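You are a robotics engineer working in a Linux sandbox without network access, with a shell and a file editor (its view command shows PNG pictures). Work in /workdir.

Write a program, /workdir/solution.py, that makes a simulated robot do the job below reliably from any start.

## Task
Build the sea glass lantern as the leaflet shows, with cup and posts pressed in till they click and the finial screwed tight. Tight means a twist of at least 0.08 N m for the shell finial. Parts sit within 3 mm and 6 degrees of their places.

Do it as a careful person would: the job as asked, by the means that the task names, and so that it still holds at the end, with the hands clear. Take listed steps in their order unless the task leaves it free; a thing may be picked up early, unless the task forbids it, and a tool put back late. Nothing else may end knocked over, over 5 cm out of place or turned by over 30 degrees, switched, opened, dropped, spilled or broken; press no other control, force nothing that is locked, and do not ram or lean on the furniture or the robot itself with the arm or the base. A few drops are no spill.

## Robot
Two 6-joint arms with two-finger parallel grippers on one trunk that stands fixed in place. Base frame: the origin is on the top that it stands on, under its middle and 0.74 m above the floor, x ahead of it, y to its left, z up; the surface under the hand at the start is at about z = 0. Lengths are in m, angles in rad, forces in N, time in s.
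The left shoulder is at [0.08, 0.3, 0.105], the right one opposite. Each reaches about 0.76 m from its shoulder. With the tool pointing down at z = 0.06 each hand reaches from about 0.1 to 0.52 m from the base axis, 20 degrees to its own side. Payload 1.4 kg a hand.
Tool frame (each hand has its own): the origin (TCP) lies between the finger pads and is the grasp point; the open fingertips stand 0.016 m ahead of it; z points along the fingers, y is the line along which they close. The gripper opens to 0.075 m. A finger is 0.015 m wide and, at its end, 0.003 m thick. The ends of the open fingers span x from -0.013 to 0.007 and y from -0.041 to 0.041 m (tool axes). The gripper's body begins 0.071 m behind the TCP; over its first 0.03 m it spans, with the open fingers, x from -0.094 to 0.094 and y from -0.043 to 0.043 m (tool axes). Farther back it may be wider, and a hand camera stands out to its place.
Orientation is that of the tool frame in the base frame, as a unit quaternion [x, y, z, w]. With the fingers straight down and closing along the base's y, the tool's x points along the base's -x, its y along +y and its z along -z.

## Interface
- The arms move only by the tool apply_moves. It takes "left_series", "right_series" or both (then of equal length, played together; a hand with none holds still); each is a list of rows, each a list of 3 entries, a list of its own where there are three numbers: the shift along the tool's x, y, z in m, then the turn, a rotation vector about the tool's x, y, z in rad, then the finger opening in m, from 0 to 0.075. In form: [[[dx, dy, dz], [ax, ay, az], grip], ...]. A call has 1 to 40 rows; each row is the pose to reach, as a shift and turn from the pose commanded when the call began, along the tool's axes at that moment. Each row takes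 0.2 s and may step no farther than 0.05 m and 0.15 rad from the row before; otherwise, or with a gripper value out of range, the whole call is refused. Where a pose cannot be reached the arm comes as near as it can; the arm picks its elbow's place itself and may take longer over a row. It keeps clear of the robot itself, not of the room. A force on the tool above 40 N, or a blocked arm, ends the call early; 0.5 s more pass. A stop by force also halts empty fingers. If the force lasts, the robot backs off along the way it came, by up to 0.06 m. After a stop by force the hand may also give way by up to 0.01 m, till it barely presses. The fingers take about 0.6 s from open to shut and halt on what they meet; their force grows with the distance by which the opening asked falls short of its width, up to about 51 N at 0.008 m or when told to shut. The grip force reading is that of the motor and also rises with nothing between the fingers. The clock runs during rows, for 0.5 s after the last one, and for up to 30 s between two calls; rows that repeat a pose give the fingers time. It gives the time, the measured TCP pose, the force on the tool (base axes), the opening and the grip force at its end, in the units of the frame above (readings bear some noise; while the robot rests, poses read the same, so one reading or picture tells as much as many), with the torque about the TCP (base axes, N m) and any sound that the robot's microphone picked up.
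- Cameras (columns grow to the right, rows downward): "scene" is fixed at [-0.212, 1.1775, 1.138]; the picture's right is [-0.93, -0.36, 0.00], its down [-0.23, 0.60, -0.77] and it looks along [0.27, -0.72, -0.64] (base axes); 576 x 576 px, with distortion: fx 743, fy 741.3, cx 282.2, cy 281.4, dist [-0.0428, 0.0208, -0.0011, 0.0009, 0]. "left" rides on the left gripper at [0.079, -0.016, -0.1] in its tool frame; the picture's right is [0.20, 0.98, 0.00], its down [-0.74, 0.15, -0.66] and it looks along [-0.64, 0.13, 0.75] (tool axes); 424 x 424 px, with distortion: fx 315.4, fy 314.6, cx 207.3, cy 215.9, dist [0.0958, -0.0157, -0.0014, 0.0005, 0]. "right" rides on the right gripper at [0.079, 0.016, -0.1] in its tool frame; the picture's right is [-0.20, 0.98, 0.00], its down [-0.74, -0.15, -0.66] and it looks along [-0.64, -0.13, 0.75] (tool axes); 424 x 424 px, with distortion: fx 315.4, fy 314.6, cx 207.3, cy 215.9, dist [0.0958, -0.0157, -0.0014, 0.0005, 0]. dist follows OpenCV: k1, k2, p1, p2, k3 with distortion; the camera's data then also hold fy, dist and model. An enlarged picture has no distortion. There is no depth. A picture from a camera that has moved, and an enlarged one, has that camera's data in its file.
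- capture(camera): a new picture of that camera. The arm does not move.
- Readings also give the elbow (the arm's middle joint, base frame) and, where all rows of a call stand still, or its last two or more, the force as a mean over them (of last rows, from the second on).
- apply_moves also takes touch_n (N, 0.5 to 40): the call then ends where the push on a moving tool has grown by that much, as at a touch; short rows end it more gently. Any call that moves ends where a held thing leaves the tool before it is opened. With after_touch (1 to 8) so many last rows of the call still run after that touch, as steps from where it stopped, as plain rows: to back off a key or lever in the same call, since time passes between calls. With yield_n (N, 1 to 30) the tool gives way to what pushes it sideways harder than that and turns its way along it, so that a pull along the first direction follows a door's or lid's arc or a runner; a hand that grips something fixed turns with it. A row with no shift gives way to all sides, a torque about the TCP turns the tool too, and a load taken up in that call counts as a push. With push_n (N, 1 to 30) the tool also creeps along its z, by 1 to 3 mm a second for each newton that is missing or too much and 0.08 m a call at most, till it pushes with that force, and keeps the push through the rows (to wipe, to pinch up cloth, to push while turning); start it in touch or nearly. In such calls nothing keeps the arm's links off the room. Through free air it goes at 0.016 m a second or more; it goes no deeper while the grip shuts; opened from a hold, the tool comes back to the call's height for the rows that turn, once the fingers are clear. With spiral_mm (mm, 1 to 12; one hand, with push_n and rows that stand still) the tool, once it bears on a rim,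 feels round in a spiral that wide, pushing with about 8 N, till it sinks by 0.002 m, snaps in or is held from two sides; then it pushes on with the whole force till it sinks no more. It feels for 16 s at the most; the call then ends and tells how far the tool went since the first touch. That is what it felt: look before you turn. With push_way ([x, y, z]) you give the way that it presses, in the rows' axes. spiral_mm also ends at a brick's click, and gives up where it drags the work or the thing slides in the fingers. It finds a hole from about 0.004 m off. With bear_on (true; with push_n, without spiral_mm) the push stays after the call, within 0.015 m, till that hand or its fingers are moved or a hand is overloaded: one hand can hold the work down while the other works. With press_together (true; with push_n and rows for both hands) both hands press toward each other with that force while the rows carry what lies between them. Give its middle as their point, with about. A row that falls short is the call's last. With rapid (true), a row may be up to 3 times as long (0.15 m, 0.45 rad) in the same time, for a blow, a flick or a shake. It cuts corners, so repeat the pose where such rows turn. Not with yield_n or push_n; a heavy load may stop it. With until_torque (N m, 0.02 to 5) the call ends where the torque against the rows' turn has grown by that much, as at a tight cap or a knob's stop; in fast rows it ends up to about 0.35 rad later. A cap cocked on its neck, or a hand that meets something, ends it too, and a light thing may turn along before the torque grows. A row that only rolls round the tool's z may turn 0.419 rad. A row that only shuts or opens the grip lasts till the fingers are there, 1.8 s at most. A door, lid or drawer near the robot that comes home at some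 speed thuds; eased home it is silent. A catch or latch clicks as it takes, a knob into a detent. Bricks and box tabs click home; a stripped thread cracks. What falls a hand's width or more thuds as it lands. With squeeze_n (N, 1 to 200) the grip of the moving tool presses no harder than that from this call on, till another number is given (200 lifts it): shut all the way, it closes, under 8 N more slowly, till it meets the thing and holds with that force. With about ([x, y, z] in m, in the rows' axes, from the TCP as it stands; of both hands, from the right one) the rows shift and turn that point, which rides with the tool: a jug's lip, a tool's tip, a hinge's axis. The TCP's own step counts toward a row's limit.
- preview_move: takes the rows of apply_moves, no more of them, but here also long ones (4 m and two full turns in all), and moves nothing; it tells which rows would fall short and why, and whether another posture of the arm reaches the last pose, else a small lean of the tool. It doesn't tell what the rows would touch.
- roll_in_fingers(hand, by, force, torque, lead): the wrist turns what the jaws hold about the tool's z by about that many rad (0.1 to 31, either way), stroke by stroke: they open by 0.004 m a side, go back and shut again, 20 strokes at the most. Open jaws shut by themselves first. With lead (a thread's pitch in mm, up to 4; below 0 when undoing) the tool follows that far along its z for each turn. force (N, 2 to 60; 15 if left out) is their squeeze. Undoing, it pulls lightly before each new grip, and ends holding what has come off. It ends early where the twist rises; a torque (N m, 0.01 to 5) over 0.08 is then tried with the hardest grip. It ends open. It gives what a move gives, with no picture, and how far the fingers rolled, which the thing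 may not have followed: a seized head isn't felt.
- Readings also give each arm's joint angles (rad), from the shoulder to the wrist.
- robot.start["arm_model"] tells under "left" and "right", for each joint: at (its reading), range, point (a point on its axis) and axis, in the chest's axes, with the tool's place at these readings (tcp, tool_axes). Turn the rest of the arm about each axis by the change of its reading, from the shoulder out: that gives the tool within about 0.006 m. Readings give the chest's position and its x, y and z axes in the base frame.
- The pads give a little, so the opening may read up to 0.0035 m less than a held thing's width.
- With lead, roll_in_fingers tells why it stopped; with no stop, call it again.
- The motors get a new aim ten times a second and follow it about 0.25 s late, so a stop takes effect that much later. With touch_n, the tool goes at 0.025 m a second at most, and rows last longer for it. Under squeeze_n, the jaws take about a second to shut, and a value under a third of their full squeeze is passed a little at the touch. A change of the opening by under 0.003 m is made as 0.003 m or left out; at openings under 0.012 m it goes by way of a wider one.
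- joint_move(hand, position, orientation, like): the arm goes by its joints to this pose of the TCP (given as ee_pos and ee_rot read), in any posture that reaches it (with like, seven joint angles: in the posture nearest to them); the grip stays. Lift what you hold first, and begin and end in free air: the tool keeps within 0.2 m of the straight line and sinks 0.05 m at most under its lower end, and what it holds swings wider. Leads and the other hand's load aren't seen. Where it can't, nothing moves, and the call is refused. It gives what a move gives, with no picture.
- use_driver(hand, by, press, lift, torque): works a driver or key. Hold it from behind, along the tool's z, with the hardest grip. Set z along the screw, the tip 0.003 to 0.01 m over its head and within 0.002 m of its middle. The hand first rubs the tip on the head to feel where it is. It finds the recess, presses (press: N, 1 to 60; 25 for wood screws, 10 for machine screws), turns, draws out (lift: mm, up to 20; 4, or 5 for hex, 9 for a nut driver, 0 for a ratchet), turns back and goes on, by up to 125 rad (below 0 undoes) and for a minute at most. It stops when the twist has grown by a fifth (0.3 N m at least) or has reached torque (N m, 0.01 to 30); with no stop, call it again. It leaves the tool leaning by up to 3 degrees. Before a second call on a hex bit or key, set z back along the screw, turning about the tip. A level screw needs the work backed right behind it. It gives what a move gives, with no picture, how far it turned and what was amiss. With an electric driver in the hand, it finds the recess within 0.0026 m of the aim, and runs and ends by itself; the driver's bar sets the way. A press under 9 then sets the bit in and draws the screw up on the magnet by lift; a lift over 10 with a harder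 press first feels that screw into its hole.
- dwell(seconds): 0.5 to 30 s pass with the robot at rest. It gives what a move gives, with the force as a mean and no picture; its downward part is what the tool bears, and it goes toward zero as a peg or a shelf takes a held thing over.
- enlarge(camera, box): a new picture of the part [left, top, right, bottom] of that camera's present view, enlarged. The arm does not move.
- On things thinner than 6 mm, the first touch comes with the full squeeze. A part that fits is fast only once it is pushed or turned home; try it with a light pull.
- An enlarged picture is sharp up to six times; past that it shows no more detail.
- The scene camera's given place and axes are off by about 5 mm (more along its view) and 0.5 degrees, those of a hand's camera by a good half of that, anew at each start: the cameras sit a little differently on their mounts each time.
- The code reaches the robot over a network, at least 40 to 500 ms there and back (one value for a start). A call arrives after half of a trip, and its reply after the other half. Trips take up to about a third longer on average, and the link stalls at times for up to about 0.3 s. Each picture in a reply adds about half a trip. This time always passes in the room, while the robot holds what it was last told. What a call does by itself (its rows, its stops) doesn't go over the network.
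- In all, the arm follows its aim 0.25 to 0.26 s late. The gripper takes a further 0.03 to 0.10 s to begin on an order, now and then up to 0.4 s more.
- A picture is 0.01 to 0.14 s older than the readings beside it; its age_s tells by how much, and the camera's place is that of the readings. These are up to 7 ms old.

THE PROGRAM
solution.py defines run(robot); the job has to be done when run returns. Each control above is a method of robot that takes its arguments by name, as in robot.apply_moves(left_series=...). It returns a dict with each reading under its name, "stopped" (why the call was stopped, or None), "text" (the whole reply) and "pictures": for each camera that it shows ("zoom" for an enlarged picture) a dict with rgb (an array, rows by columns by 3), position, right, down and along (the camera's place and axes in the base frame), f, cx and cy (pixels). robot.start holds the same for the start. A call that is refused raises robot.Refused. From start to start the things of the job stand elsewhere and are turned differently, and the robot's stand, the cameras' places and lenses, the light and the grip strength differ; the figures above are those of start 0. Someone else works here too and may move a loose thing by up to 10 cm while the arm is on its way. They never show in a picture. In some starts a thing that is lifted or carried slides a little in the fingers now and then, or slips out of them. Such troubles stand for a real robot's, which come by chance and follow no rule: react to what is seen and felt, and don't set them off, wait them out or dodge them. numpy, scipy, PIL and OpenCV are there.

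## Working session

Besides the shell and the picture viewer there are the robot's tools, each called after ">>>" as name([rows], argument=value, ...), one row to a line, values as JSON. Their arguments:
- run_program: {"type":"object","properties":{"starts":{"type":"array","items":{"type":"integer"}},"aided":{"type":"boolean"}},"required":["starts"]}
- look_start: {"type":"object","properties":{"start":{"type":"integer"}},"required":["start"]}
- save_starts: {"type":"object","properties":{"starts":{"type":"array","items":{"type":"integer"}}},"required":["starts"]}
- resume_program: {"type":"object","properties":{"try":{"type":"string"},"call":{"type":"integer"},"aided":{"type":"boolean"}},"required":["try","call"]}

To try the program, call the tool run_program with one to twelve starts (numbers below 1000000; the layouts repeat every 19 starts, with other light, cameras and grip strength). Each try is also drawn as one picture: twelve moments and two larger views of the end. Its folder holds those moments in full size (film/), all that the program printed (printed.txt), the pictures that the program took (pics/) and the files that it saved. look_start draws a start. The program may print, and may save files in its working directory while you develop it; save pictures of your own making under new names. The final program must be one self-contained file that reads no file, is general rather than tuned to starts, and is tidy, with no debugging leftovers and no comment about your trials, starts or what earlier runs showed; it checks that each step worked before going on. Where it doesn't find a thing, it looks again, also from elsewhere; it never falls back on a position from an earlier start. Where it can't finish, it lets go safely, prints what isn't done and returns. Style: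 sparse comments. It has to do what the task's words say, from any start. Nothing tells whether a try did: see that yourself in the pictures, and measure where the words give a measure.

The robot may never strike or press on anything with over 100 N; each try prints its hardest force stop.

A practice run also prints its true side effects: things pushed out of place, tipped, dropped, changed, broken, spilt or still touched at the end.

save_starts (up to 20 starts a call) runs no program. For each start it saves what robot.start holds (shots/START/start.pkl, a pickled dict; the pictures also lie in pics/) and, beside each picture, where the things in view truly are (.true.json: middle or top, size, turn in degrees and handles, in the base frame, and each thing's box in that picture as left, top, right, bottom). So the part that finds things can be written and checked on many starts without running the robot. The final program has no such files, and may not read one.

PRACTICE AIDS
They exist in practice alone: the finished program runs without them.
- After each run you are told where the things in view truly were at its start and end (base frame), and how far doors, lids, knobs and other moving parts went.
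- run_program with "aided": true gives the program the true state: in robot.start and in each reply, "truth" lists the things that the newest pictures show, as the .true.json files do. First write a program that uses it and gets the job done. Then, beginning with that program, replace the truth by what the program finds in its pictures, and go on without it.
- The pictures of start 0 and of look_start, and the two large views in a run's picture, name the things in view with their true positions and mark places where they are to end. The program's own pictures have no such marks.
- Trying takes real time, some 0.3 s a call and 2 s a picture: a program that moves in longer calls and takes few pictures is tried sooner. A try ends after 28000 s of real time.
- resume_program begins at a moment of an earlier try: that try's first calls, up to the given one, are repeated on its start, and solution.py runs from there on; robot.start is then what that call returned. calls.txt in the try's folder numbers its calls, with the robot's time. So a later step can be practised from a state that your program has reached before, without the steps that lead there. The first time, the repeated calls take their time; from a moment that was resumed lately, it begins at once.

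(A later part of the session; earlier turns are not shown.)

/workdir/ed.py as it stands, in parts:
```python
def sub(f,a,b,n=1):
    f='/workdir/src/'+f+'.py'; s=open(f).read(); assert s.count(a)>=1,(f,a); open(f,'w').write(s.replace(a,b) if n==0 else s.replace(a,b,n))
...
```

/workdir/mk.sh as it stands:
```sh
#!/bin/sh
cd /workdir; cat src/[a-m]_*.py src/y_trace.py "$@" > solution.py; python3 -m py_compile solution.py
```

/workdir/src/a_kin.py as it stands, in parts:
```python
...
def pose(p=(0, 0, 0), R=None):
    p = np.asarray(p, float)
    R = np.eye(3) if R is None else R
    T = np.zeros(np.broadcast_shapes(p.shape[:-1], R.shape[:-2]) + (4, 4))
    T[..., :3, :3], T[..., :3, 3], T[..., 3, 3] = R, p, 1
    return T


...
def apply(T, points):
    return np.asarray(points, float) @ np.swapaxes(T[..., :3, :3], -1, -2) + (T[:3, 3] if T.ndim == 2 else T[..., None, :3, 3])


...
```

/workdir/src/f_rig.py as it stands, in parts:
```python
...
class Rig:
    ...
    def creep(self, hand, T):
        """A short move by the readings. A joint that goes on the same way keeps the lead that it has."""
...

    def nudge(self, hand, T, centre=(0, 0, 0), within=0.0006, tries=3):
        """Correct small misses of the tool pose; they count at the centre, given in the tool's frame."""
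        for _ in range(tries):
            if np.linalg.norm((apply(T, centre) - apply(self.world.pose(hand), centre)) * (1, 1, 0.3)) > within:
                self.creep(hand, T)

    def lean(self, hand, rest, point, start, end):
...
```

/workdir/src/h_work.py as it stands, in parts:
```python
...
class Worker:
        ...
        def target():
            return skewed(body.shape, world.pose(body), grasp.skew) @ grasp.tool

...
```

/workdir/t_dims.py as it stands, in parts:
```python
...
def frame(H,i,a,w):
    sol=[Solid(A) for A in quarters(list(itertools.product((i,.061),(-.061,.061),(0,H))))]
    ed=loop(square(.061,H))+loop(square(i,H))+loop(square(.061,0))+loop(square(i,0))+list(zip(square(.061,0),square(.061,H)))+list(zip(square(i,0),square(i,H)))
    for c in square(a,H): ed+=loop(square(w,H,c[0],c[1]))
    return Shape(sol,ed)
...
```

```bash
cd /workdir && cat src/h_work.py src/h_zfind.py
```

```text
# ---------------------------------------------------------------- handling things

BUMPED = spread(0.008, 0, 0, 5)
SLIDING = np.array([0.0015, 0.0002, 0.0015, 0.005, 0.04, 0.005])
SET_DOWN = spread(0.003, 0.0003, 0.3, 3)


class Worker:
    """Looks at things, takes them and sets them down."""

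    def __init__(self, robot):
        self.rig = Rig(robot)
        self.world, self.random = self.rig.world, np.random.default_rng(0)

    def known(self, kind):
        return [body for body in self.world.things() if body.kind == kind]

    def corners(self, bodies):
        return np.vstack([apply(self.world.pose(body), body.shape.corners) for body in bodies])

    def see(self, picture, bodies):
        """Fit a group of bodies to a picture. It may have been shifted a little on the table or in the fingers."""
        world, root = self.world, bodies[0]
        seen = observe(world, picture, bodies)
        if seen is not None:  # DEBUG
            note('   see', picture.number, picture.camera, '%s %.2f n%d s%.0f' % world.last, 'OK' if seen else 'NO')  # DEBUG
        if seen is False and root.root is root:
            P = world.P.copy()
            if root.parent in HANDS:
                world.doubt(root, 4 * SLIDING, np.eye(4))
            else:
                world.doubt(root, BUMPED, flat_pose(*world.pose(root)[:3, 3]))
            seen = bool(observe(world, picture, bodies, 0.8, 90))
            world.P = world.P if seen else P
            note('   again', '%s %.2f n%d s%.0f' % world.last, seen)  # DEBUG
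        return seen

    def look(self, camera, *groups, points=None, margin=0.012):
        """Take a picture of groups of bodies and fit each group in turn."""
        points = self.corners(sum(groups, [])) if points is None else points
        picture = self.rig.picture(camera, points, margin)
        seen = [self.see(picture, group) for group in groups]
        sketch(self.world, picture, text=str(seen))  # DEBUG
        return seen

    def in_view(self, camera, points, but=()):
        eye, lens = self.world.pose(self.world.cameras[camera]), self.rig.lenses[camera]
        ahead = apply(inverse(eye), points)[:, 2] > 0.05
        return ahead & lens.shows(lens.pixels(eye, points), 10) & ~self.world.hidden(points, camera, eye[:3, 3], but)

    def park(self, hand):
        if np.abs(self.world.joints(hand) - home(hand)).max() > 0.1:
            self.rig.travel(hand, home(hand))

    def swept(self, hand, postures):
        """Balls that fill the arm in all these postures."""
        balls, radii = arm_balls(self.world.arm(hand), np.asarray(postures), OPEN)
        balls = np.c_[balls.reshape(-1, 3), np.tile(radii, len(balls))]
        return balls[balls[:, 3] > 0.005]

    def make_way(self, hand, postures):
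        """If the other arm is near these postures, send it home, or farther aside."""
        world, idle, swept = self.world, other(hand), self.swept(hand, postures)
        if Room(world, idle, skip=world.things(), balls=swept).clearance(world.joints(idle))[0] < 0.015:
            outward = 1 if idle == 'left' else -1
            berths = home(idle) + [(outward * swing, -rise, 0, 0, 0, 0) for rise in (0, 0.3, 0.6) for swing in (0, 0.4, 0.8, 1.2)]
            self.rig.travel(idle, berths[np.minimum(Room(world, idle, balls=swept).clearance(berths), 0.025).argmax()])

    def go(self, hand, q, later=()):
        self.make_way(hand, [q, *later])
        try:
            cut = self.rig.travel(hand, q)
        except NoWay:
            self.park(other(hand))
            cut = self.rig.travel(hand, q)
        if cut:
            raise Failed(f'the {hand} arm was stopped on its way')

    def watch(self, hand, points, cost, distances=(0.2, 0.36), heights=(15, 70), balls=None, but=()):
        """Bring a camera to a place that shows the points well; cost rates postures and places."""
        world = self.world
        q, eyes = vantages(world, hand, np.mean(points, 0), distances, heights, self.random)
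        costs = cost(q, eyes) + 0.1 * np.linalg.norm((q - world.joints(hand)) * JOINT_COST, axis=1)
        order = np.argsort(costs)[:200]
        order = order[Room(world, hand, balls=balls).clearance(q[order]) > 0.025][:30] if len(order) else order
        hidden = [world.hidden(points, hand, eyes[k], but, [other(hand)]).mean() for k in order]
        for k in order[np.argsort(costs[order] + 3 * np.array(hidden))][:3]:
            try:
                return not self.rig.travel(hand, q[k])
            except NoWay:
                continue
        return False

    def take(self, body, grasp):
        """Go to the body, look again, grip it and lift it."""
        world, rig, hand, handling = self.world, self.rig, grasp.hand, HANDLING[body.kind]

        def target():
            return skewed(body.shape, world.pose(body), grasp.skew) @ grasp.tool

        note('take', body, hand, 'tilt %.0f' % (tilt_of(target() @ pose(R=DOWN)) / DEGREE), grasp.postures[1], grasp.skew or '')  # DEBUG
        body.grasps.append(grasp)
        rig.grip[hand] = handling.opening
        self.go(hand, grasp.postures[0], grasp.postures)
        if not self.look(hand, world.family(body.root), points=self.corners([body]), margin=0.03)[0]:
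            raise Astray(body)
        stopped = rig.slide(hand, backed_off(target(), 0.03))
        seen = self.look(hand, world.family(body.root), points=self.corners([body]), margin=0.02)[0]
        if stopped or seen is False or rig.slide(hand, target(), 0.3):
            self.withdraw(hand, handling.opening)
            raise Astray(body)
        rig.nudge(hand, target(), within=0.0009, tries=2)
        miss = difference(inverse(target()) @ world.pose(hand), np.eye(4))
        if np.linalg.norm(miss[:3]) < 0.007:
            rig.set_grip(hand, 0.0, squeeze_n=handling.squeeze)
        note('   miss', miss * 1000, 'gap %.1f' % (world.gap[hand] * 1000), rig.reply[hand + '_grasp_force'])  # DEBUG
        if not rig.holds(hand, body):
            self.withdraw(hand, handling.opening)
            raise Astray(body)
        local = inverse(grasp.tool @ nudged(np.eye(4), miss * (1, 0, 1, 0, 1, 0)))
        rise = handling.entry + HOVER if body.root.kind == 'base' else handling.lift
        world.put(body, local, np.array([0.0012, 0.0005, 0.0012, 0.012, 0.03, 0.012]) * (1 + 5 * abs(grasp.skew)), hand, np.eye(4))
        if handling.lift:
            self.lift(hand, rise)

    def slide_in_reach(self, hand, T, pace=0.4):
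        """Move the tool straight toward a pose, as far as the arm reaches."""
        way = line(self.world.pose(hand), T, 8)
        reached = np.cumprod(self.world.arm(hand).reach(way[1:])[1] > 0.01 - LIMIT_ROOM).sum()
        self.rig.slide(hand, way[reached], pace)

    def lift(self, hand, by):
        self.slide_in_reach(hand, shifted(self.world.pose(hand), by * UP), 0.25)

    def withdraw(self, hand, opening):
        self.rig.set_grip(hand, opening)
        self.slide_in_reach(hand, backed_off(self.world.pose(hand)))

    def release(self, body, parent, local, sigmas):
        hand = body.parent
        self.world.put(body, local, sigmas, parent, flat_pose(*local[:3, 3]))
        body.checked = True
        self.withdraw(hand, HANDLING[body.kind].opening)

    def vacant(self, spots, room, but=None, foot=0.05):
        world = self.world
        gaps = [thing.shape.distance(apply(inverse(world.pose(thing)), spots)) for thing in world.things() if thing is not but]
        gaps += [np.linalg.norm(spots - place, axis=1) - foot for place in (*FOOT.values(), POLE[0, :3])]
        return (np.min(gaps, 0) > room) & world.on_table(spots) & (spots[:, 1] > world.wall)

    def free_spots(self, body):
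        """Places on the table with room for the body, the nearest first."""
        world, here = self.world, self.world.pose(body)[:3, 3] * (1, 1, 0)
        spots = np.vstack([apply(world.pose(body), body.shape.middle) * (1, 1, 0),
                           list(itertools.product(np.arange(0.14, 0.46, 0.04), np.arange(-0.38, 0.39, 0.04), [0]))])
        spots = spots[self.vacant(spots + 0.01 * UP, body.shape.radius + 0.02, body, foot=0.12)]
        chosen = []
        for spot in spots[np.argsort(np.linalg.norm(spots - here, axis=1))]:
            if all(np.linalg.norm(spot - taken) > 0.11 for taken in chosen):
                chosen.append(spot)
        return chosen[:6]

    def set_down(self, body, rest):
        """Put a held body on the table."""
        world, rig, hand = self.world, self.rig, body.parent
        tool = rest @ inverse(world.local(body))
        self.go(hand, world.arm(hand).solve(shifted(tool, 0.03 * UP)))
        world.doubt(body, SLIDING, np.eye(4))
        self.look(hand, [body])
        tool = rest @ inverse(world.local(body))
        rig.slide(hand, shifted(tool, 0.003 * UP), 0.25)
        rig.creep(hand, shifted(tool, -0.002 * UP))
        self.release(body, None, rest, SET_DOWN)
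        if not self.look(hand, [body], margin=0.03)[0]:
            raise Astray(body)

    def relay(self, body, goals):
        """Lay the body down anew, in a pose from which it can be taken to one of the goals."""
        world = self.world
        rests = np.array([flat_pose(*spot, yaw) @ rest for spot in self.free_spots(body) for rest in rests_of(body.kind)[:2]
                          for yaw in np.arange(8) * math.pi / 4]).reshape(-1, 4, 4)
        costs = np.linalg.norm(rests[:, :2, 3] - world.pose(body)[:2, 3], axis=1) + [ease(world, body.kind, rest, goals) for rest in rests]
        rests = rests[np.argsort(costs)[:np.isfinite(costs).sum()]]
        # The closing fingers swing the light finial into line with them, so a tight spot may be reached askew.
        skews = (0.0, 0.15, -0.15, 0.3, -0.3) if body.kind == 'finial' else (0.0,)
        for skew, first in itertools.product(skews, range(0, len(rests), 6)):
            good = [rest for rest in rests[first:first + 6] if plan_grasp(world, body, goals, start=rest)]
            options = variants(body.shape, np.reshape(good, (-1, 4, 4))).reshape(-1, 4, 4)
            grasp = good and plan_grasp(world, body, options, skew=skew)
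            if grasp:
                note('relay', body, options[grasp.goal][:3, 3], options[grasp.goal][:3, 2])  # DEBUG
                if body.parent not in HANDS:
                    self.take(body, grasp)
                return self.set_down(body, options[grasp.goal])
        raise Failed(f'no arm can take the {body} to its place')


# ---------------------------------------------------------------- finding things

LANDMARKS = ('base', 'roof', 'frame', 'pane block', 'post block')
VIEWS = 45
SPOTS = np.array(list(itertools.product(np.arange(0.02, 0.66, 0.04), np.arange(-0.54, 0.45, 0.04), [0.02])))


class Finder(Worker):
    """Searches the table with all cameras."""

    def shown(self, camera, family):
        return self.in_view(camera, np.vstack([apply(self.world.pose(body), body.shape.skin) for body in family]), family).mean()

    def recognise(self, camera, body, spot, wood):
        """Take a close picture of a spot, and keep the body there if its edges and colours show."""
        world, patch = self.world, PATCHES[body.kind]
        state = world.x.copy(), world.P.copy()
        picture = self.rig.picture(camera, spot[None], body.shape.radius + patch.reach)
        match(world, picture, body, spot)
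        family = world.family(body)
        world.last = ('', 0, 0, 0)  # DEBUG
        seen = observe(world, picture, family, 0.8, 70, each=0.55)
        shown = len(tints_of(world, picture, family)) / sum(len(member.shape.skin) for member in family)
        tint = tints_of(world, picture, family if body.kind in RACKS else [body])
        share = likeness(tint - wood, patch.colours).mean() if len(tint) else 0
        good = seen and shown > (0.5 if body.kind == 'leaflet' else 0.35) and (share > 0.25 or (body.lost_at is not None and body.kind in RACKS))
        note('   candidate', picture.number, camera, body.kind.replace(' ', '_'), '%.3f %.3f' % tuple(apply(world.pose(body), body.shape.middle)[:2]), '%.2f n %d s %.0f' % world.last[1:], 'colour %.2f shown %.2f' % (share, shown), good)  # DEBUG
        sketch(world, picture, family, '%s %s' % (body.kind, good))  # DEBUG
        if not good:
            world.x, world.P = state
            world.forget(body)
        body.checked = bool(good) and body.kind == 'leaflet'
        return good

    def check(self, picture, body):
        """Fit a thing on the table to a picture, or to a closer one. Forget it if it is not there."""
        world, camera, family = self.world, picture.camera, self.world.family(body)
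        seen = observe(world, picture, family, 0.8, 110, each=0.55) if body.kind in LANDMARKS else None
        if seen is not None:  # DEBUG
            note('   see', picture.number, picture.camera, '%s %.2f n%d s%.0f' % world.last, 'OK' if seen else 'NO')  # DEBUG
        clear = self.shown(camera, family) > 0.72
        if clear and (seen is False or (seen is None and camera != 'scene' and not body.checked)):
            picture = self.rig.picture(camera, self.corners(family), 0.03)
            seen = observe(world, picture, family, 0.72, 40, each=0.5)
            note('   closer', picture.number, picture.camera, '%s %.2f n%d s%.0f' % world.last, 'OK' if seen else 'NO')  # DEBUG
            sketch(world, picture, family, str(seen))  # DEBUG
            if seen is False and (body.kind not in RACKS or world.children(body)):
                note('   forget', body)  # DEBUG
                world.lose(body)
        if seen:
            body.checked |= clear and camera != 'scene'
            for pane in world.children(body):
                pane.blueness += (tints_of(world, picture, [pane])[:, 1] - WOOD[1] - 0.15).sum()

    def search(self, camera):
        """Take a picture, check the known things in it and look for all that is missing."""
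        world, picture = self.world, self.rig.picture(camera)
        for body in world.things():
            if body.parent is None:
                self.check(picture, body)
        edge = table_edge(world, picture)
        note('   edge', picture.number, camera, edge)  # DEBUG
        world.wall = edge or world.wall
        scan = Scan(world, picture) if world.missing() else None
        for body in world.missing():
            spots = list(scan.patches(body.kind, 2))
            if body.lost_at is not None and self.in_view(camera, body.lost_at[None] + 0.01 * UP)[0]:
                spots.append(body.lost_at + PATCHES[body.kind].height * UP)
            if any(self.recognise(camera, body, spot, scan.wood) for spot in spots):
                scan.blank_known()
        sketch(world, picture)  # DEBUG

    def calibrate(self, hand, views):
        """Look at the large things from widely different postures, which shows the arm's errors."""
        world, visited = self.world, [self.world.joints(hand)]
        for k in range(views):
            near = sorted((body for body in world.things() if body.kind in LANDMARKS),
                          key=lambda body: (body.kind != 'base', body.kind in RACKS, np.linalg.norm(world.pose(body)[:3, 3] - FOOT[hand])))
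            if not near:
                break
            body = near[k % 3 == 2 and len(near) > 1]

            def sameness(q, eyes):
                return 2 * np.linalg.norm(eyes - world.pose(body)[:3, 3], axis=1) - np.linalg.norm(q[:, None] - visited, axis=2).min(1)

            if self.watch(hand, self.corners([body]), sameness, (0.22, 0.42), (30, 85), but=[body]):
                visited.append(world.joints(hand))
                before = world.pose(hand)  # DEBUG
                self.search(hand)
                note('calibrate', hand, difference(world.pose(hand), before) * 1000)  # DEBUG
        self.park(hand)

    def explore(self, done):
        """Look at doubtful things, and over the table from where things were lost, till done says so."""
        world = self.world
        lost = [body.lost_at for body in world.missing() if body.lost_at is not None]
        distances = np.linalg.norm(SPOTS - (lost[0] if lost else (0.3, -0.1, 0)), axis=1)
        worth = 1 / (1 + (distances / (0.1 if lost else 0.4)) ** 2)
        close = np.linalg.norm(SPOTS[:, None] - SPOTS, axis=2) < 0.1
        self.search('scene')
        for count in range(VIEWS):
            if done():
                return
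            if world.unchecked() and (count % 3 < 2 or not world.missing()):
                family = world.family(self.random.choice(world.unchecked()))
                points = self.corners(family)
            else:
                spots = close[np.argmax(close @ (worth * self.vacant(SPOTS, 0.02)))]
                family, points = (), SPOTS[spots]
                worth[spots] *= 0.4
            middle = points.mean(0)
            nearer = HANDS[int(middle[1] < self.random.normal(0, 0.1))]
            for hand in sorted((nearer, other(nearer)), key=lambda hand: len(world.children(hand))):
                self.park(other(hand))
                if self.watch(hand, points, lambda q, eyes: 0.5 - 0.5 * unit(eyes - middle)[:, 2], (0.3, 0.5), (35, 90), but=family):
                    note('explore', hand, middle, [str(body) for body in world.missing()], [str(body) for body in world.unchecked()])  # DEBUG
                    self.search(hand)
                    worth[self.in_view(hand, SPOTS)] *= 0.6
                    break
        for body in world.unchecked():
            body.checked = True
        if self.wanted():
            raise NotFound('not found: ' + ', '.join(map(str, self.wanted())))

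    def wanted(self):
        return [body for body in self.world.missing() if body.kind != 'leaflet']

    def survey(self):
        world, rig = self.world, self.rig
        for hand in HANDS:
            rig.slide(hand, shifted(world.pose(hand), (-0.04, 0, 0.035)))
            rig.follow(hand, [home(hand)])
        self.explore(lambda: any(body.kind in LANDMARKS for body in world.things()))
        for hand in HANDS:
            self.calibrate(hand, 6)
        self.explore(lambda: not world.missing() + world.unchecked())
```

```bash
cd /workdir && cat src/j_screw.py src/k_job.py
```

```text
# ---------------------------------------------------------------- screwing the finial on

THREAD_START = 0.0062
THREAD_PITCH = 0.001
STROKE_GRASP = pinch(0, math.pi / 4, (0, 0, 0.017)) @ flat_pose(0, 0, -0.008)
STROKE_OPENING = 0.048
# Twice the twist that is asked for, since it is only reckoned from the motors.
TIGHT = 2 * 0.08


class Screwer(Fitter):
    """Turns the finial in strokes about the stud, since the hand cannot point straight down at that height."""

    def circling(self, hand, seat, tool, turns, rise):
        return self.world.arm(hand).reach(shifted(self.place(seat), rise * UP) @ pose(R=axis_turn(2, turns)) @ tool)

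    def longest_stroke(self, hand, finial, seat, tool, rise):
        """The longest clockwise run of turns about the stud that the arm can follow."""
        turns = np.arange(540, -180, -4) * DEGREE
        q, room = self.circling(hand, seat, tool, turns, rise)
        free = room > 0.03
        if free.any():
            free[free] = Room(self.world, hand, STROKE_OPENING, [finial], ()).clearance(q[free]) > 0.002
        runs = [turns[list(run)] for good, run in itertools.groupby(range(len(turns)), free.__getitem__) if good]
        return max(runs, key=len, default=())

    def start_thread(self, finial):
        """Set the finial on the stud, turn it till the thread has it, and let go."""
        world, rig = self.world, self.rig
        seat = self.fetch(finial)
        hand = finial.parent
        for attempt in range(5):
            turns = self.longest_stroke(hand, finial, seat, inverse(world.local(finial)), THREAD_START)
            if len(turns) < 6:
                raise Failed('the arm has no room to turn the finial')
            seat, turns = Seat(seat.host, seat.local @ flat_pose(0, 0, 0, turns[0])), turns - turns[0]
            self.go(hand, world.arm(hand).solve(self.over(finial, seat, 0.022)),
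                    self.circling(hand, seat, inverse(world.local(finial)), turns[::4], 0.0)[0])
            self.sight_in(finial, seat, 0.05)
            if attempt == 1:
                self.call_observer(finial, seat)
            self.aim_at(finial, seat, 0.0003 * attempt)
            for rise in (0.007, 0.003):
                rig.creep(hand, self.over(finial, seat, rise))
            tool = inverse(world.local(finial))
            if self.on_stud(finial, seat):
                self.make_way(hand, self.circling(hand, seat, tool, turns[::4], 0.0)[0])
                rig.follow(hand, self.circling(hand, seat, tool, turns, 0.0025)[0], 0.7)
                turned = Seat(seat.host, seat.local @ flat_pose(0, 0, 0, turns[-1]))
                if self.on_stud(finial, turned):
                    rig.creep(hand, self.over(finial, turned, THREAD_START))
                    world.put(finial, inverse(world.pose(self.base)) @ shifted(self.place(turned), THREAD_START * UP),
                              spread(0.0005, 0.001, 1, 0), self.base)
                    finial.seated = True
                    rig.set_grip(hand, STROKE_OPENING)
                    rig.follow(hand, self.circling(hand, seat, tool, turns[:len(turns) // 2:-1], THREAD_START)[0])
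                    return self.withdraw(hand, STROKE_OPENING)
                rig.follow(hand, self.circling(hand, seat, tool, turns[::-1], THREAD_START)[0], 0.7)
            self.lift(hand, 0.018)
        raise Failed('the finial would not go onto its stud')

    def on_stud(self, finial, seat):
        self.world.doubt(finial, SLIDING, np.eye(4))
        with contextlib.suppress(Astray):
            self.sight_in(finial, seat)
            offset = self.offset(finial, seat)
            return offset[2] < THREAD_START + 0.001 and np.linalg.norm(offset[:2]) < 0.002 and np.linalg.norm(offset[3:5]) < 5 * DEGREE
        return False

    def height(self, hand, finial, seat):
        """How far the finial is seen to stand above the roof."""
        self.world.doubt(finial, spread(0.0005, 0.001, 0.5, 0))
        if not any(self.look(camera, self.world.family(self.base), points=self.corners([finial]), margin=0.02)[0] for camera in (hand, 'scene')):
            self.withdraw(hand, STROKE_OPENING)
            raise Astray(finial)
        note('   height', self.offset(finial, seat) * 1000)  # DEBUG
        return self.offset(finial, seat)[2]

    def stroke(self, hand, finial, seat, turns, rise, squeeze, **options):
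        """Grip (unless squeeze is 0), turn through the turns and open. Gives the twist at the end, and whether the turn was stopped early."""
        world, rig = self.world, self.rig
        before = wrap(yaw_of(inverse(self.place(seat)) @ world.pose(hand) @ inverse(STROKE_GRASP)) - turns[0])
        rig.follow(hand, self.circling(hand, seat, STROKE_GRASP, turns[0] + np.linspace(before, 0, 30), rise)[0])
        if squeeze and not 0.023 < rig.set_grip(hand, 0.0, squeeze_n=squeeze) < 0.031:
            self.withdraw(hand, STROKE_OPENING)
            raise Astray(finial)
        cut = rig.follow(hand, self.circling(hand, seat, STROKE_GRASP, turns, rise - 0.0015)[0], **options)
        lever = world.pose(hand)[:3, 3] - self.place(seat)[:3, 3]
        twist = (rig.reply[hand + '_ft_torque'] + np.cross(lever, rig.reply[hand + '_force']))[2]
        note('   stroke', squeeze, 'twist %.2f' % twist, rig.reply[hand + '_ft_torque'], rig.reply[hand + '_force'], rig.reply[hand + '_grasp_force'], cut and cut[:80])  # DEBUG
        rig.set_grip(hand, STROKE_OPENING)
        return twist, bool(cut)

    def screw(self, finial):
        """Screw the finial down, then tighten it with a grip that is just firm enough."""
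        world, seat = self.world, Seat(self.known('roof')[0], SEATS['finial'][1][0])
        strokes = {hand: self.longest_stroke(hand, finial, seat, STROKE_GRASP, 0.0) for hand in HANDS}
        hand, turns = max(strokes.items(), key=lambda item: len(item[1]))
        if len(turns) < 6:
            raise Failed('no arm has room to turn the finial')
        middle, rise, squeeze = turns[len(turns) // 2 - 2:][:4], max(self.offset(finial, seat)[2], 0), 17
        tool = shifted(self.place(seat), rise * UP) @ flat_pose(0, 0, 0, middle[0]) @ STROKE_GRASP
        note('screw', hand, 'stroke %.0f' % (np.ptp(turns) / DEGREE))  # DEBUG
        self.rig.grip[hand] = STROKE_OPENING
        self.go(hand, world.arm(hand).solve(backed_off(tool, 0.05)), self.circling(hand, seat, STROKE_GRASP, turns[::4], 0.0)[0])
        rise = max(self.height(hand, finial, seat), 0)
        self.rig.slide(hand, shifted(self.place(seat), rise * UP) @ flat_pose(0, 0, 0, middle[0]) @ STROKE_GRASP)
        for count in range(int(10 * 2 * math.pi / np.ptp(turns))):
            twist, stopped = self.stroke(hand, finial, seat, turns, rise, 13, until_torque=0.12)
            if stopped or twist > 0.12 or count % 3 == 2:
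                rise = max(self.height(hand, finial, seat), 0)
            if rise < 0.0013 and (stopped or twist > 0.12):
                idle, *twists = [self.stroke(hand, finial, seat, middle, rise, grip)[0] for grip in (0, squeeze, squeeze)]
                if min(twists) - max(idle, 0) > TIGHT:
                    return self.withdraw(hand, STROKE_OPENING)
                squeeze = min(squeeze + 3, 26)
        self.withdraw(hand, STROKE_OPENING)
        raise Failed('the finial did not come tight')


# ---------------------------------------------------------------- the job

TRIES = 6


class Builder(Screwer):
    """Follows the leaflet, and gets back on course when a step goes wrong."""

    def __init__(self, robot):
        super().__init__(robot)
        self.base_placed, self.tight = False, False

    def unplaced(self):
        """The parts that are not yet on the base, in the leaflet's order."""
        world = self.world
        parts = [*world.all('cup'), *world.all('candle'), *world.all('post'), *self.panes, *world.all('frame'), *world.all('roof'), *world.all('finial')]
        return [part for part in parts if not part.seated]

    def let_go(self, body):
        """Lower a held body onto a free part of the table till it rests, and open the fingers."""
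        world, rig, hand = self.world, self.rig, body.parent
        T, middle, room = world.pose(hand), apply(world.pose(body), body.shape.middle), Room(world, hand)
        lowest, height = min(self.corners([body])[:, 2].min(), apply(T, (0, 0, 0.02))[2]), room.floor + 0.025
        tools = np.array([flat_pose(*spot[:2], 0, yaw) @ flat_pose(*-middle[:2], height - lowest) @ T
                          for spot in self.free_spots(body) for yaw in (0, 0.5, -0.5, 1, -1)]).reshape(-1, 4, 4)
        q, reach = world.arm(hand).reach(tools)
        for posture, tool in zip(q[reach > 0.05], tools[reach > 0.05]):
            if body.kind != 'base' and room.clearance(posture)[0] > 0.01:
                with contextlib.suppress(NoWay):
                    self.go(hand, posture)
                    for depth in np.arange(0.01, height + 0.02, 0.01):
                        self.slide_in_reach(hand, shifted(tool, -depth * UP), 0.2)
                        if world.pose(hand)[2, 3] > tool[2, 3] - depth + 0.005:
                            break
                    rig.relax(hand)
                    break
        world.lose(body)
        self.withdraw(hand, HANDLING[body.kind].opening)

    def inspect(self, body, host):
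        """See from two places whether a body is on its host as believed."""
        world, verdicts, eyes = self.world, [], []
        points = self.corners([body])
        middle = points.mean(0)

        def cost(q, places):
            return 3 * np.linalg.norm(places - middle, axis=1) + sum(2 * (unit(places - middle) @ unit(eye - middle)) for eye in eyes)

        for hand in sorted(HANDS, key=lambda hand: np.linalg.norm(FOOT[hand] - middle)) * 2:
            if len(verdicts) < 2 and self.watch(hand, points, cost, (0.22, 0.4), (30, 80), but=[body]):
                eyes.append(world.pose(world.cameras[hand])[:3, 3])
                picture = self.rig.picture(hand, points, 0.05)
                if self.see(picture, [member for member in world.family(host) if member is not body]) is False:
                    verdicts.append((False, False))
                else:
                    verdicts.append((True, observe(world, picture, [body], 0.7, 40)))
                sketch(world, picture, text=str(verdicts[-1]))  # DEBUG
        note('   inspect', body, verdicts)  # DEBUG
        if verdicts and not any(host_seen for host_seen, _ in verdicts):
            world.lose(host)
            return True
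        return any(seen for _, seen in verdicts)

    def berths(self, body):
        """Free seats and rack slots that a part could have dropped into, each with what bears it."""
        world = self.world
        places = [(self.base, place) for place in seats_on_base(body.kind)] if body.kind in SEATS and body in self.unplaced()[:1] else []
        places += [(world.all(rack)[0], place) for rack, (kind, slots) in RACKS.items() if kind == body.kind for place in slots]
        return [(host, place) for host, place in places if host.anchor is not None and
                all(np.linalg.norm(world.local(part)[:3, 3] - place[:3, 3]) > 0.01 for part in world.children(host) if part is not body)]

    def recover(self, body):
        """See what has become of a thing that was not where it should be."""
        world, holder = self.world, body.parent
        note('RECOVER', body, holder, world.pose(body)[:3, 3])  # DEBUG
        if holder in HANDS and self.rig.holds(holder, body):
            self.let_go(body)
        elif holder in HANDS:
            world.lose(body)
            self.withdraw(holder, HANDLING[body.kind].opening)
            for host, place in self.berths(body):
                if body.anchor is None and np.linalg.norm((world.pose(host) @ place)[:2, 3] - body.lost_at[:2]) < 0.02:
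                    world.put(body, place, 2 * seat_play(body), host)
                    if not self.inspect(body, host):
                        world.forget(body)
                    elif host is self.base:
                        body.seated = body.kind not in CLICKING and self.sits(body)
        elif holder is None:
            world.lose(body)
        else:
            world.doubt(body, 2 * seat_play(body))
            if not self.inspect(body, holder):
                world.lose(body)
            elif body.seated and body.kind != 'finial':
                body.seated = self.sits(body)

    def persist(self, step):
        """Try a step till it works, finding again what goes astray."""
        world, lost = self.world, None
        for tries_left in range(TRIES, -1, -1):
            try:
                if lost:
                    self.recover(lost)
                if self.wanted():
                    self.base_placed &= self.base.anchor is not None
                    self.explore(lambda: not self.wanted() + world.unchecked())
                return step()
            except (Failed, self.rig.robot.Refused) as trouble:
                note('TROUBLE', trouble)  # DEBUG
                checkpoint(self, 'trouble%d' % self.rig.robot.calls)  # DEBUG
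                lost = getattr(trouble, 'body', None)
                if not tries_left or isinstance(trouble, NotFound):
                    raise

    def next_step(self):
        world, part = self.world, (self.unplaced() or [None])[0]
        if not self.base_placed and not any(post.seated for post in world.all('post')):
            if part.parent in HANDS:
                self.relay(part, world.pose(self.known(SEATS[part.kind][0])[0]) @ self.free_seats(part))
            self.place_base()
            self.base_placed = True
        if part is None:
            self.screw(world.all('finial')[0])
            self.tight = True
        elif part.kind == 'finial':
            self.start_thread(part)
        else:
            self.seat(part)

    def build(self):
        self.survey()
        checkpoint(self, 'survey')  # DEBUG
        while not self.tight:
            self.persist(self.next_step)
            checkpoint(self, 'left%d' % len(self.unplaced()))  # DEBUG

    def finish(self):
        """Leave the hands empty and clear of the work."""
        for hand in HANDS:
            with contextlib.suppress(Failed, self.rig.robot.Refused):
                for body in self.world.children(hand):
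                    self.let_go(body)
                self.park(hand)


def run(robot):
    robot = Counted(robot)  # DEBUG
    builder = Builder(robot)
    try:
        builder.build()
    except (Failed, robot.Refused) as trouble:
        left = [str(part) for part in builder.unplaced()] + ['tightening the finial']
        print(f'Stopped, as {trouble}. Not done: {", ".join(left)}.')
    builder.finish()
    if builder.base.anchor is not None:  # DEBUG
        builder.rig.picture('scene', builder.corners(builder.world.family(builder.base)), 0.03)  # DEBUG
    checkpoint(builder, 'end')  # DEBUG
    save_calls()  # DEBUG
```

```bash
cd /workdir && cat src/e_plan.py
```

```text
# ---------------------------------------------------------------- keeping clear

FAR = 0.05
JOINT_COST = np.array([1.5, 1.5, 1.2, 0.8, 0.7, 0.5])


class Failed(Exception):
    """A step could not be done."""


class NoWay(Failed):
    """An arm cannot get where it should."""


class NotFound(Failed):
    """A thing was looked for in vain."""


class Astray(Failed):
    """A thing is not where it was thought to be."""

    def __init__(self, body):
        super().__init__(f'the {body} was not where it should be')
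        self.body = body


def other(hand):
    return HANDS[hand == 'left']


def home(hand):
    return AS_READ[hand].solve(pose(FOOT[hand] + (0.2, 0, 0.27), down_tool(0, 0.75)))


def line(A, B, count):
    step = difference(B, A)
    return np.array([nudged(A, step * share) for share in np.linspace(0, 1, count)])


def joint_line(a, b, gap=0.05):
    return np.linspace(a, b, int(np.abs((b - a) * JOINT_COST).max() / gap) + 2)


class Room:
    """All that one hand, with what it holds, has to keep clear of."""

    def __init__(self, world, hand, gap=None, skip=(), balls=None):
        self.arm, self.wall = world.arm(hand), world.wall
        self.gap = world.gap[hand] if gap is None else gap
        # What has not been found yet may be anywhere.
        self.floor = max([-0.003] + [world.height(body) for body in world.missing() + world.unchecked() if body.kind != 'leaflet'])
        self.front = FRONT_WALL if world.all('leaflet')[0].anchor is not None else FRONT_WALL - 0.23
        held = [body for body in world.children(hand) if body not in skip]
        self.load = np.vstack([np.zeros((0, 3))] + [apply(world.local(body), body.shape.skin[:120]) for body in held])
        self.things = [(body.shape, inverse(world.pose(body))) for body in world.things()
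                       if body not in skip and body.parent != hand]
        balls = world.balls(other(hand)) if balls is None else balls
        self.balls = np.vstack([POLE, np.reshape(balls, (-1, 4)) + (0, 0, 0, 0.012), np.r_[FOOT[other(hand)] + SHOULDER[2] * UP, 0.067]])
        self.guard = np.vstack([guard_balls(hand, self.gap) + (0, 0, 0, 0.005), np.c_[self.load, np.full(len(self.load), 0.015)]])
        self.tree = cKDTree(self.balls[:, :3])

    def clearance(self, q):
        """For each posture, the least distance to anything, up to FAR."""
        q = np.reshape(q, (-1, 6))
        points, radii = arm_balls(self.arm, q, self.gap)
        points = np.concatenate([points[:, UPPER_ARM_BALLS - 2:], apply(self.arm.forward(q), self.load)], 1)
        radii = np.r_[(radii + np.clip(0.25 * (radii - 0.012), 0, 0.008))[UPPER_ARM_BALLS - 2:], np.zeros(len(self.load))]
        gaps = np.minimum(np.minimum(points[..., 2] - self.floor, self.front - points[..., 0]), points[..., 1] - self.wall)
        for shape, back in self.things:
            near = np.linalg.norm(points - apply(inverse(back), shape.middle), axis=-1) < shape.radius + radii + FAR
            if near.any():
                gaps[near] = np.minimum(gaps[near], shape.distance(apply(back, points[near])))
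        distances, nearest = self.tree.query(points, 4, distance_upper_bound=0.15)
        gaps = np.minimum(gaps, (distances - np.r_[self.balls[:, 3], 0][nearest]).min(-1)) - radii
        return np.minimum(np.minimum(gaps.min(1), guard_distance(self.arm.hand, q - self.arm.offsets, self.guard)), FAR)

    def path(self, start, goal, margin=0.02):
        """Corners of a free way through joint space."""
        ends = np.minimum(self.clearance([start, goal]) - 0.003, margin)

        def free(a, b):
            qs = joint_line(a, b)
            need = np.full(len(qs), margin)
            for end, least in zip((start, goal), ends):
                need = np.minimum(need, least + 0.06 * np.abs((qs - end) * JOINT_COST).max(1))
            return all((self.clearance(qs[k::3]) >= need[k::3]).all() for k in range(min(3, len(qs))))

        random = np.random.default_rng(1)
        nodes, verdicts = np.array([start, goal]), {}
        for scatter in (0, 0.001, 0.15, 0.3, 0.5, 0.8):
            if scatter:
                extra = start + (goal - start) * random.choice([0, 0.5, 1], (60, 1)) + random.normal(0, scatter, (60, 6)) / JOINT_COST
                extra[:, 1] -= scatter * random.uniform(0, 2, 60)
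                if scatter < 0.1:
                    extra = np.array([start + (goal - start) * share - (0, rise, 0, 0, 0, 0) for share in (0, 0.5, 1) for rise in (0.1, 0.2, 0.35, 0.6)])
                extra = np.clip(extra, self.arm.low + 0.1, self.arm.high - 0.1)
                extra = extra[self.arm.reach(self.arm.forward(extra))[1] > 0]
                nodes = np.vstack([nodes, extra[self.clearance(extra) > margin + 0.005][:25]])
            costs = np.linalg.norm((nodes[:, None] - nodes) * JOINT_COST, axis=2) + 0.15
            for _ in range(40):
                for (i, j), verdict in verdicts.items():
                    costs[i, j] = costs[j, i] = costs[i, j] if verdict else 0
                before = dijkstra(costs, indices=1, return_predecessors=True)[1]
                if before[0] < 0:
                    break
                way = [0]
                while way[-1] != 1:
                    way.append(before[way[-1]])
                for step in zip(way, way[1:]):
                    if step not in verdicts:
                        verdicts[step] = free(*nodes[list(step)])
                    if not verdicts[step]:
                        break
                else:
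                    return nodes[way]
        if margin > 0.012:
            return self.path(start, goal, 0.012)
        raise NoWay(f'the {self.arm.hand} arm found no free way')


# ---------------------------------------------------------------- where to look from

def looking_along(direction, roll):
    z = unit(direction)
    x = unit(np.cross((0.01, 1.0, 0.02), z))
    return np.stack([x, np.cross(z, x), z], -1) @ axis_turn(2, roll)


def vantages(world, hand, target, distances, heights, random, count=4000):
    """Postures and camera places from which the target shows in the part of the picture that the fingers leave free."""
    azimuth, height = random.uniform(-math.pi, math.pi, count), random.uniform(*heights, count) * DEGREE
    away = np.c_[np.cos(azimuth) * np.cos(height), np.sin(azimuth) * np.cos(height), np.sin(height)]
    ray = np.c_[random.uniform(-0.2, 0.2, count), random.uniform(-0.42, -0.25, count), np.ones(count)]
    R = looking_along(-away, random.uniform(-math.pi, math.pi, count)) @ np.swapaxes(looking_along(ray, 0.0), 1, 2)
    eyes = target + away * random.uniform(*distances, (count, 1))
    q, room = world.arm(hand).reach(pose(eyes, R) @ inverse(world.local(world.cameras[hand])))
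    return q[room > 0.06], eyes[room > 0.06]


# ---------------------------------------------------------------- grasps

STANDOFF = 0.065
Grasp = collections.namedtuple('Grasp', 'hand tool skew goal postures')


def pinch(heading, tilt, point, tips=None):
    """A tool pose at a point; with tips, at the height where the fingers' lowest corner lies at that level."""
    z = point[2] if tips is None else tips + 0.016 * math.cos(tilt) + 0.007 * abs(math.sin(tilt))
    return pose((point[0], point[1], z), down_tool(heading, tilt))


def crosswise(height, depths, headings, cost=0.0):
    """Grasps across a thing's axis from these sides, with the fingertips that far past it."""
    return [(pinch(h, t, (0, 0, height)) @ flat_pose(0, 0, depth - 0.016, flip), cost + 0.5 * abs(t - 1.0) + 60 * (depths[0] - depth))
            for h in headings for t in np.arange(20, 161, 5) * DEGREE for depth in depths for flip in (0, math.pi)]


def grasps_of(kind):
    """Tool poses in the thing's frame, each with what it costs."""
    sides, around = np.arange(4) * math.pi / 2, np.arange(24) * math.pi / 12
    tilts = np.arange(0, 46, 5) * DEGREE
    if kind == 'post':
        return ([(pinch(h, t, (0, 0, z)), t + 8 * abs(z - 0.097)) for h in sides for t in tilts for z in (0.097, 0.085)]
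                + crosswise(0.095, (0.006, 0.003), sides, 2.0))
    if kind == 'pane':
        return [(pinch(h, t, (0.03 * max(t - 0.45, 0) * math.cos(h), 0, z)), 0.5 * t + 8 * abs(z - 0.08)) for h in sides[::2]
                for t in tilts + 0.1 for z in (0.087, 0.08, 0.073) if t < 0.7 + 20 * (z - 0.073)]
    if kind == 'frame':
        return [(flat_pose(0, 0, 0, side) @ pinch(h, t, (0, 0.0501), 0.001), t) for side in sides for h in sides[::2] for t in tilts]
    if kind == 'base':
        return [(flat_pose(0, 0, 0, side) @ pinch(h, 0, (x - 0.003 * math.cos(h), 0.0643), 0.019), 0) for side in sides for h in sides[::2] for x in (-PITCH, PITCH)]
    if kind == 'roof':
        return [(pinch(h, t, (-0.01 * math.sin(t) * math.cos(h), -0.01 * math.sin(t) * math.sin(h)), 0.032), t) for h in sides for t in tilts]
    if kind == 'finial':
        return crosswise(0.017, (0.008, 0.004), around) + crosswise(0.023, (0.008,), around, 0.2) + crosswise(0.008, (0.008,), around, 0.5)
    tips = {'cup': 0.005, 'candle': 0.019}[kind]
    upright = [(pinch(h, t, (-0.007 * math.sin(t) * math.cos(h), -0.007 * math.sin(t) * math.sin(h)), tips), t) for h in around for t in tilts]
    return upright + (crosswise(0.035, (0.011,), around, 2.0) if kind == 'candle' else [])


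# Width between the fingers, opening on the way, squeeze, the lift that frees it, and the height over its seat where it enters.
Handling = collections.namedtuple('Handling', 'width opening squeeze lift entry')
HANDLING = {'base': Handling(0.0115, 0.026, 200, 0.0, 0.0), 'cup': Handling(0.047, 0.072, 40, 0.03, 0.007),
            'candle': Handling(0.04, 0.068, 18, 0.03, 0.013), 'post': Handling(0.02, 0.036, 200, 0.032, 0.014),
            'pane': Handling(0.003, 0.02, 200, 0.03, 0.11), 'frame': Handling(0.022, 0.042, 200, 0.03, 0.01),
            'roof': Handling(0.034, 0.058, 200, 0.03, 0.008), 'finial': Handling(0.028, 0.042, 25, 0.03, 0.008)}
GRASPS = {kind: [np.array(column) for column in zip(*grasps_of(kind))] for kind in HANDLING}
HOVER = 0.018


def backed_off(T, by=STANDOFF):
    return T @ pose((0, 0, -by))


def variants(shape, T):
    """The poses in which a shape looks the same as in T."""
    return T[..., None, :, :] @ pose(R=axis_turn(2, np.arange(0, 2 * math.pi - 0.01, shape.period or math.pi / 12)))


def stations(T, rise):
    """Tool poses at a grasp or release: backed off, there, and lifted."""
    return np.stack([backed_off(T), T, shifted(T, rise * UP)], -3)


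def comfort(q, room):
    """The cost of postures: near limits, or with a wrist that is turned far."""
    wrist = 0.2 * q[..., 1, 4] ** 4 + 0.05 * q[..., 1, 5] ** 2
    stretch = 0.4 * np.maximum(q[..., 1, 1] - 0.6, 0)
    return np.where(room.min(-1) > 0, 3 * np.maximum(0.12 - room.min(-1), 0) + wrist + stretch, np.inf)


def rated(arm, tools, handling, rise):
    """Postures for the stations of tool poses, and their cost; it has no end where the hand would meet the table."""
    corners = np.array([(0.0, handling.opening / 2, 0.016), (-0.094, 0.043, -0.06), (0.1, 0.02, -0.09)])
    above = apply(tools, np.vstack([corners, corners * (1, -1, 1)]))[..., 2].min(-1) > 0.001
    # High up, the wrist turns freely only with the camera under the hand.
    above &= (tools[..., 2, 0] < 0.1) | (tools[..., 2, 3] < 0.1)
    q, cost = np.zeros(above.shape + (3, 6)), np.full(above.shape, np.inf)
    q[above], room = arm.reach(stations(tools[above], rise))
    cost[above] = comfort(q[above], room)
    return q, cost


def ease(world, kind, start, goals):
    """For each row of goals, the least cost of taking a thing from start to one of them, judged by reach alone."""
    handling, (tools, costs) = HANDLING[kind], GRASPS[kind]
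    least = np.full(goals.shape[:-3], np.inf)
    for arm in map(world.arm, HANDS):
        cost = costs + rated(arm, start @ tools, handling, handling.lift)[1]
        good = np.argsort(cost)[:min(32, np.isfinite(cost).sum())]
        if len(good):
            cost = cost[good] + rated(arm, goals[..., None, :, :] @ tools[good], handling, handling.entry + HOVER)[1]
            least = np.minimum(least, cost.min((-1, -2)))
    return least


def skewed(shape, T, by):
    """The pose T, turned about the upright through the shape's middle."""
    middle = apply(T, shape.middle)
    return pose(middle, axis_turn(2, by)) @ shifted(T, -middle)


def plan_grasp(world, body, goals, start=None, hover=None, spare=0.0, skew=0.0):
    """The best way to take the body from where it is and to leave it at one of the goals, or None."""
    held = body.parent in HANDS and start is None
    start = world.pose(body) if start is None else start
    handling = HANDLING[body.kind]
    tools, costs = (inverse(world.local(body))[None], 0) if held else GRASPS[body.kind]
    options, found = [], {}
    for hand in [body.parent] if held else HANDS:
        arm = world.arm(hand)
        picks, cost = rated(arm, skewed(body.shape, start, skew) @ tools, handling, handling.lift)
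        cost = np.zeros(1) if held else costs + cost
        for tried in body.grasps:
            cost += 0.3 * (hand == tried.hand) * (np.linalg.norm(tools[:, :3, :3] - tried.tool[:3, :3], axis=(1, 2)) < 0.5)
        good = np.flatnonzero(np.isfinite(cost))
        if not held:
            good = good[guard_distance(hand, picks[good, 1] - arm.offsets, guard_balls(hand, handling.opening)) > 0]
        places, more = rated(arm, goals @ tools[good, None], handling, handling.entry + HOVER if hover is None else hover)
        cost = cost[good, None] + more
        options += [(cost[i, j], hand, good[i], j, picks[good[i]], places[i, j]) for i, j in np.argwhere(np.isfinite(cost))]
    rooms = {hand: Room(world, hand, handling.opening, [body], ()) for hand in HANDS}

    def tightness(key, hand, q, spare=0.0):
        if key not in found:
            clear = rooms[hand].clearance(np.vstack([np.linspace(q[0], q[1], 4), q[2]])).min() - spare
            found[key] = np.inf if clear < (0.0015 if body.kind != 'base' else -0.009) else 60 * max(0.006 - clear, 0)
        return found[key]

    best, best_cost = None, np.inf
    for cost, hand, i, j, pick, place in sorted(options, key=lambda option: option[0]):
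        if cost >= best_cost or len(found) > 600:
            break
        cost += 0 if held else tightness((hand, i), hand, pick)
        cost += tightness((hand, i, j), hand, place, spare) if cost < best_cost else 0
        if cost < best_cost:
            best, best_cost = Grasp(hand, tools[i], skew, j, place if held else pick), cost
    return best
```

```bash
cd /workdir && cat ed.py && python3 - <<'E'
from ed import *
sub('f_rig','''    def nudge(self, hand, T, centre=(0, 0, 0), within=0.0006, tries=3):
        """Correct small misses of the tool pose; they count at the centre, given in the tool's frame."""
        for _ in range(tries):
            if np.linalg.norm((apply(T, centre) - apply(self.world.pose(hand), centre)) * (1, 1, 0.3)) > within:
                self.creep(hand, T)
''','''    def nudge(self, hand, T, centre=(0, 0, 0), within=0.0006, tries=7):
        """Correct small misses of the tool pose; they count at the centre, given in the tool's frame."""
        for count in range(tries):
            if np.linalg.norm((apply(T, centre) - apply(self.world.pose(hand), centre)) * (1, 1, 0.3)) < within + 0.0001 * count:
                return
            self.creep(hand, T)
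''')
sub('h_work','rig.nudge(hand, target(), within=0.0009, tries=2)','rig.nudge(hand, target(), within=0.0009, tries=3)')
E
./mk.sh && cat t_tr.sh && cat src/y_trace.py
```

```text
def sub(f,a,b,n=1):
    f='/workdir/src/'+f+'.py'; s=open(f).read(); assert s.count(a)>=1,(f,a); open(f,'w').write(s.replace(a,b) if n==0 else s.replace(a,b,n))
def between(f,a,b,new):
    f='/workdir/src/'+f+'.py'; s=open(f).read(); i=s.index(a); j=s.index(b,i) if b else len(s); open(f,'w').write(s[:i]+new+s[j:])
#!/bin/sh
python3 /workdir/t_ent.py $1
for d in /workdir/runs/$1_start*; do grep -E "TROUBLE|RECOVER|CUT|thud|crack" $d/log.txt | grep -v "torque grew" | cut -c1-130 | head -${2:-12} | sed "s/^/${d##*start}: /"; done


import pickle, time
LOG = open('log.txt', 'w', buffering=1)
PICS = []
T0 = time.time()
np.set_printoptions(precision=2, suppress=True, linewidth=200)


def note(*words):
    print('%4d' % (time.time() - T0), *words, file=LOG)


CALLS = []


def trace_call(rig, hand, cut, options):
    r = rig.reply
    CALLS.append(dict(hand=hand, aim=rig.aim[hand], q=rig.world.q[hand], F=r[hand + '_force'], M=r[hand + '_ft_torque'], gap=r[hand + '_finger_gap'],
                      text=r['text'], clock=r['clock'], truth=r.get('truth'), options=options))
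    odd = [l for l in r['text'].split('\n') if l and not l.startswith(('left_', 'right_', 'clock', 'chest', 'truth', 'Moved', 'Done', 'left joints', 'right joints'))]
    if cut or any(w in r['text'] for w in ('click', 'thud', 'crack', 'sound', 'heard')):
        note('   call', len(CALLS), hand, 'CUT' if cut else '', cut, ' / '.join(odd)[:300])


def trace_picture(rig, picture, data):
    picture.number = len(PICS)
    PICS.append(None)


def sketch(world, picture, bodies=None, text=''):
    im = picture.rgb[..., ::-1].copy()
    bodies = world.things() if bodies is None else bodies
    for x in Sight(world, picture, bodies, 5).pixels if bodies else ():
        cv2.circle(im, (int(round(x[0] * 16)), int(round(x[1] * 16))), 10, (0, 0, 255), -1, cv2.LINE_AA, 4)
    cv2.putText(im, '%d %s %s' % (picture.number, picture.camera[0], text), (3, 14), 0, 0.5, (0, 255, 255), 1)
    cv2.imwrite('s%03d.jpg' % picture.number, im, [cv2.IMWRITE_JPEG_QUALITY, 88])


def save_calls():
    pickle.dump(CALLS, open('calls.pkl', 'wb'))


KIND = {'lantern base': 'base', 'corner post': 'post', 'sea glass pane': 'pane', 'top frame': 'frame', 'lantern roof': 'roof', 'candle cup': 'cup',
        'votive candle': 'candle', 'shell finial': 'finial', 'post block': 'post block', 'pane block': 'pane block'}


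class Counted:
    def __init__(self, robot):
        self.robot, self.start, self.Refused, self.calls, self.truth = robot, robot.start, robot.Refused, 0, None

    def __getattr__(self, name):
        def call(**kw):
            self.calls += 1
            r = getattr(self.robot, name)(**kw)
            self.truth = r.get('truth') or self.truth
            return r
        return call


def trace_truth(worker, body):
    truth = getattr(worker.rig.robot, 'truth', None)
    if truth:
        p = worker.world.pose(body)[:3, 3]
        t = min((t for t in truth if KIND.get(t['name']) == body.kind), key=lambda t: np.linalg.norm(t['centre'][:2] - p[:2]), default=None)
        note('   truth', t and (t['centre'], t['foot_top_z'], t['yaw'], t['tilt']), 'mine', p * 1000)


class Saver(pickle.Pickler):
    def persistent_id(self, thing):
        if isinstance(thing, type) and globals().get(thing.__name__) is thing:
            return 'class', thing.__name__
        if isinstance(thing, Shape):
            return 'shape', next(k for k, s in SHAPES.items() if s is thing)
        if isinstance(thing, Counted):
            return 'robot', ''


def restore(path, robot):
    class Loader(pickle.Unpickler):
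        def persistent_load(self, key):
            return {'class': globals(), 'shape': SHAPES, 'robot': {'': robot}}[key[0]][key[1]]
    worker, calls, pictures = Loader(open(path, 'rb')).load()
    if robot:
        robot.calls = calls
    return worker


def checkpoint(worker, name):
    Saver(open(f'ck_{name}.pkl', 'wb')).dump((worker, worker.rig.robot.calls, len(PICS)))
    note('CHECKPOINT', name, 'call', worker.rig.robot.calls)
```

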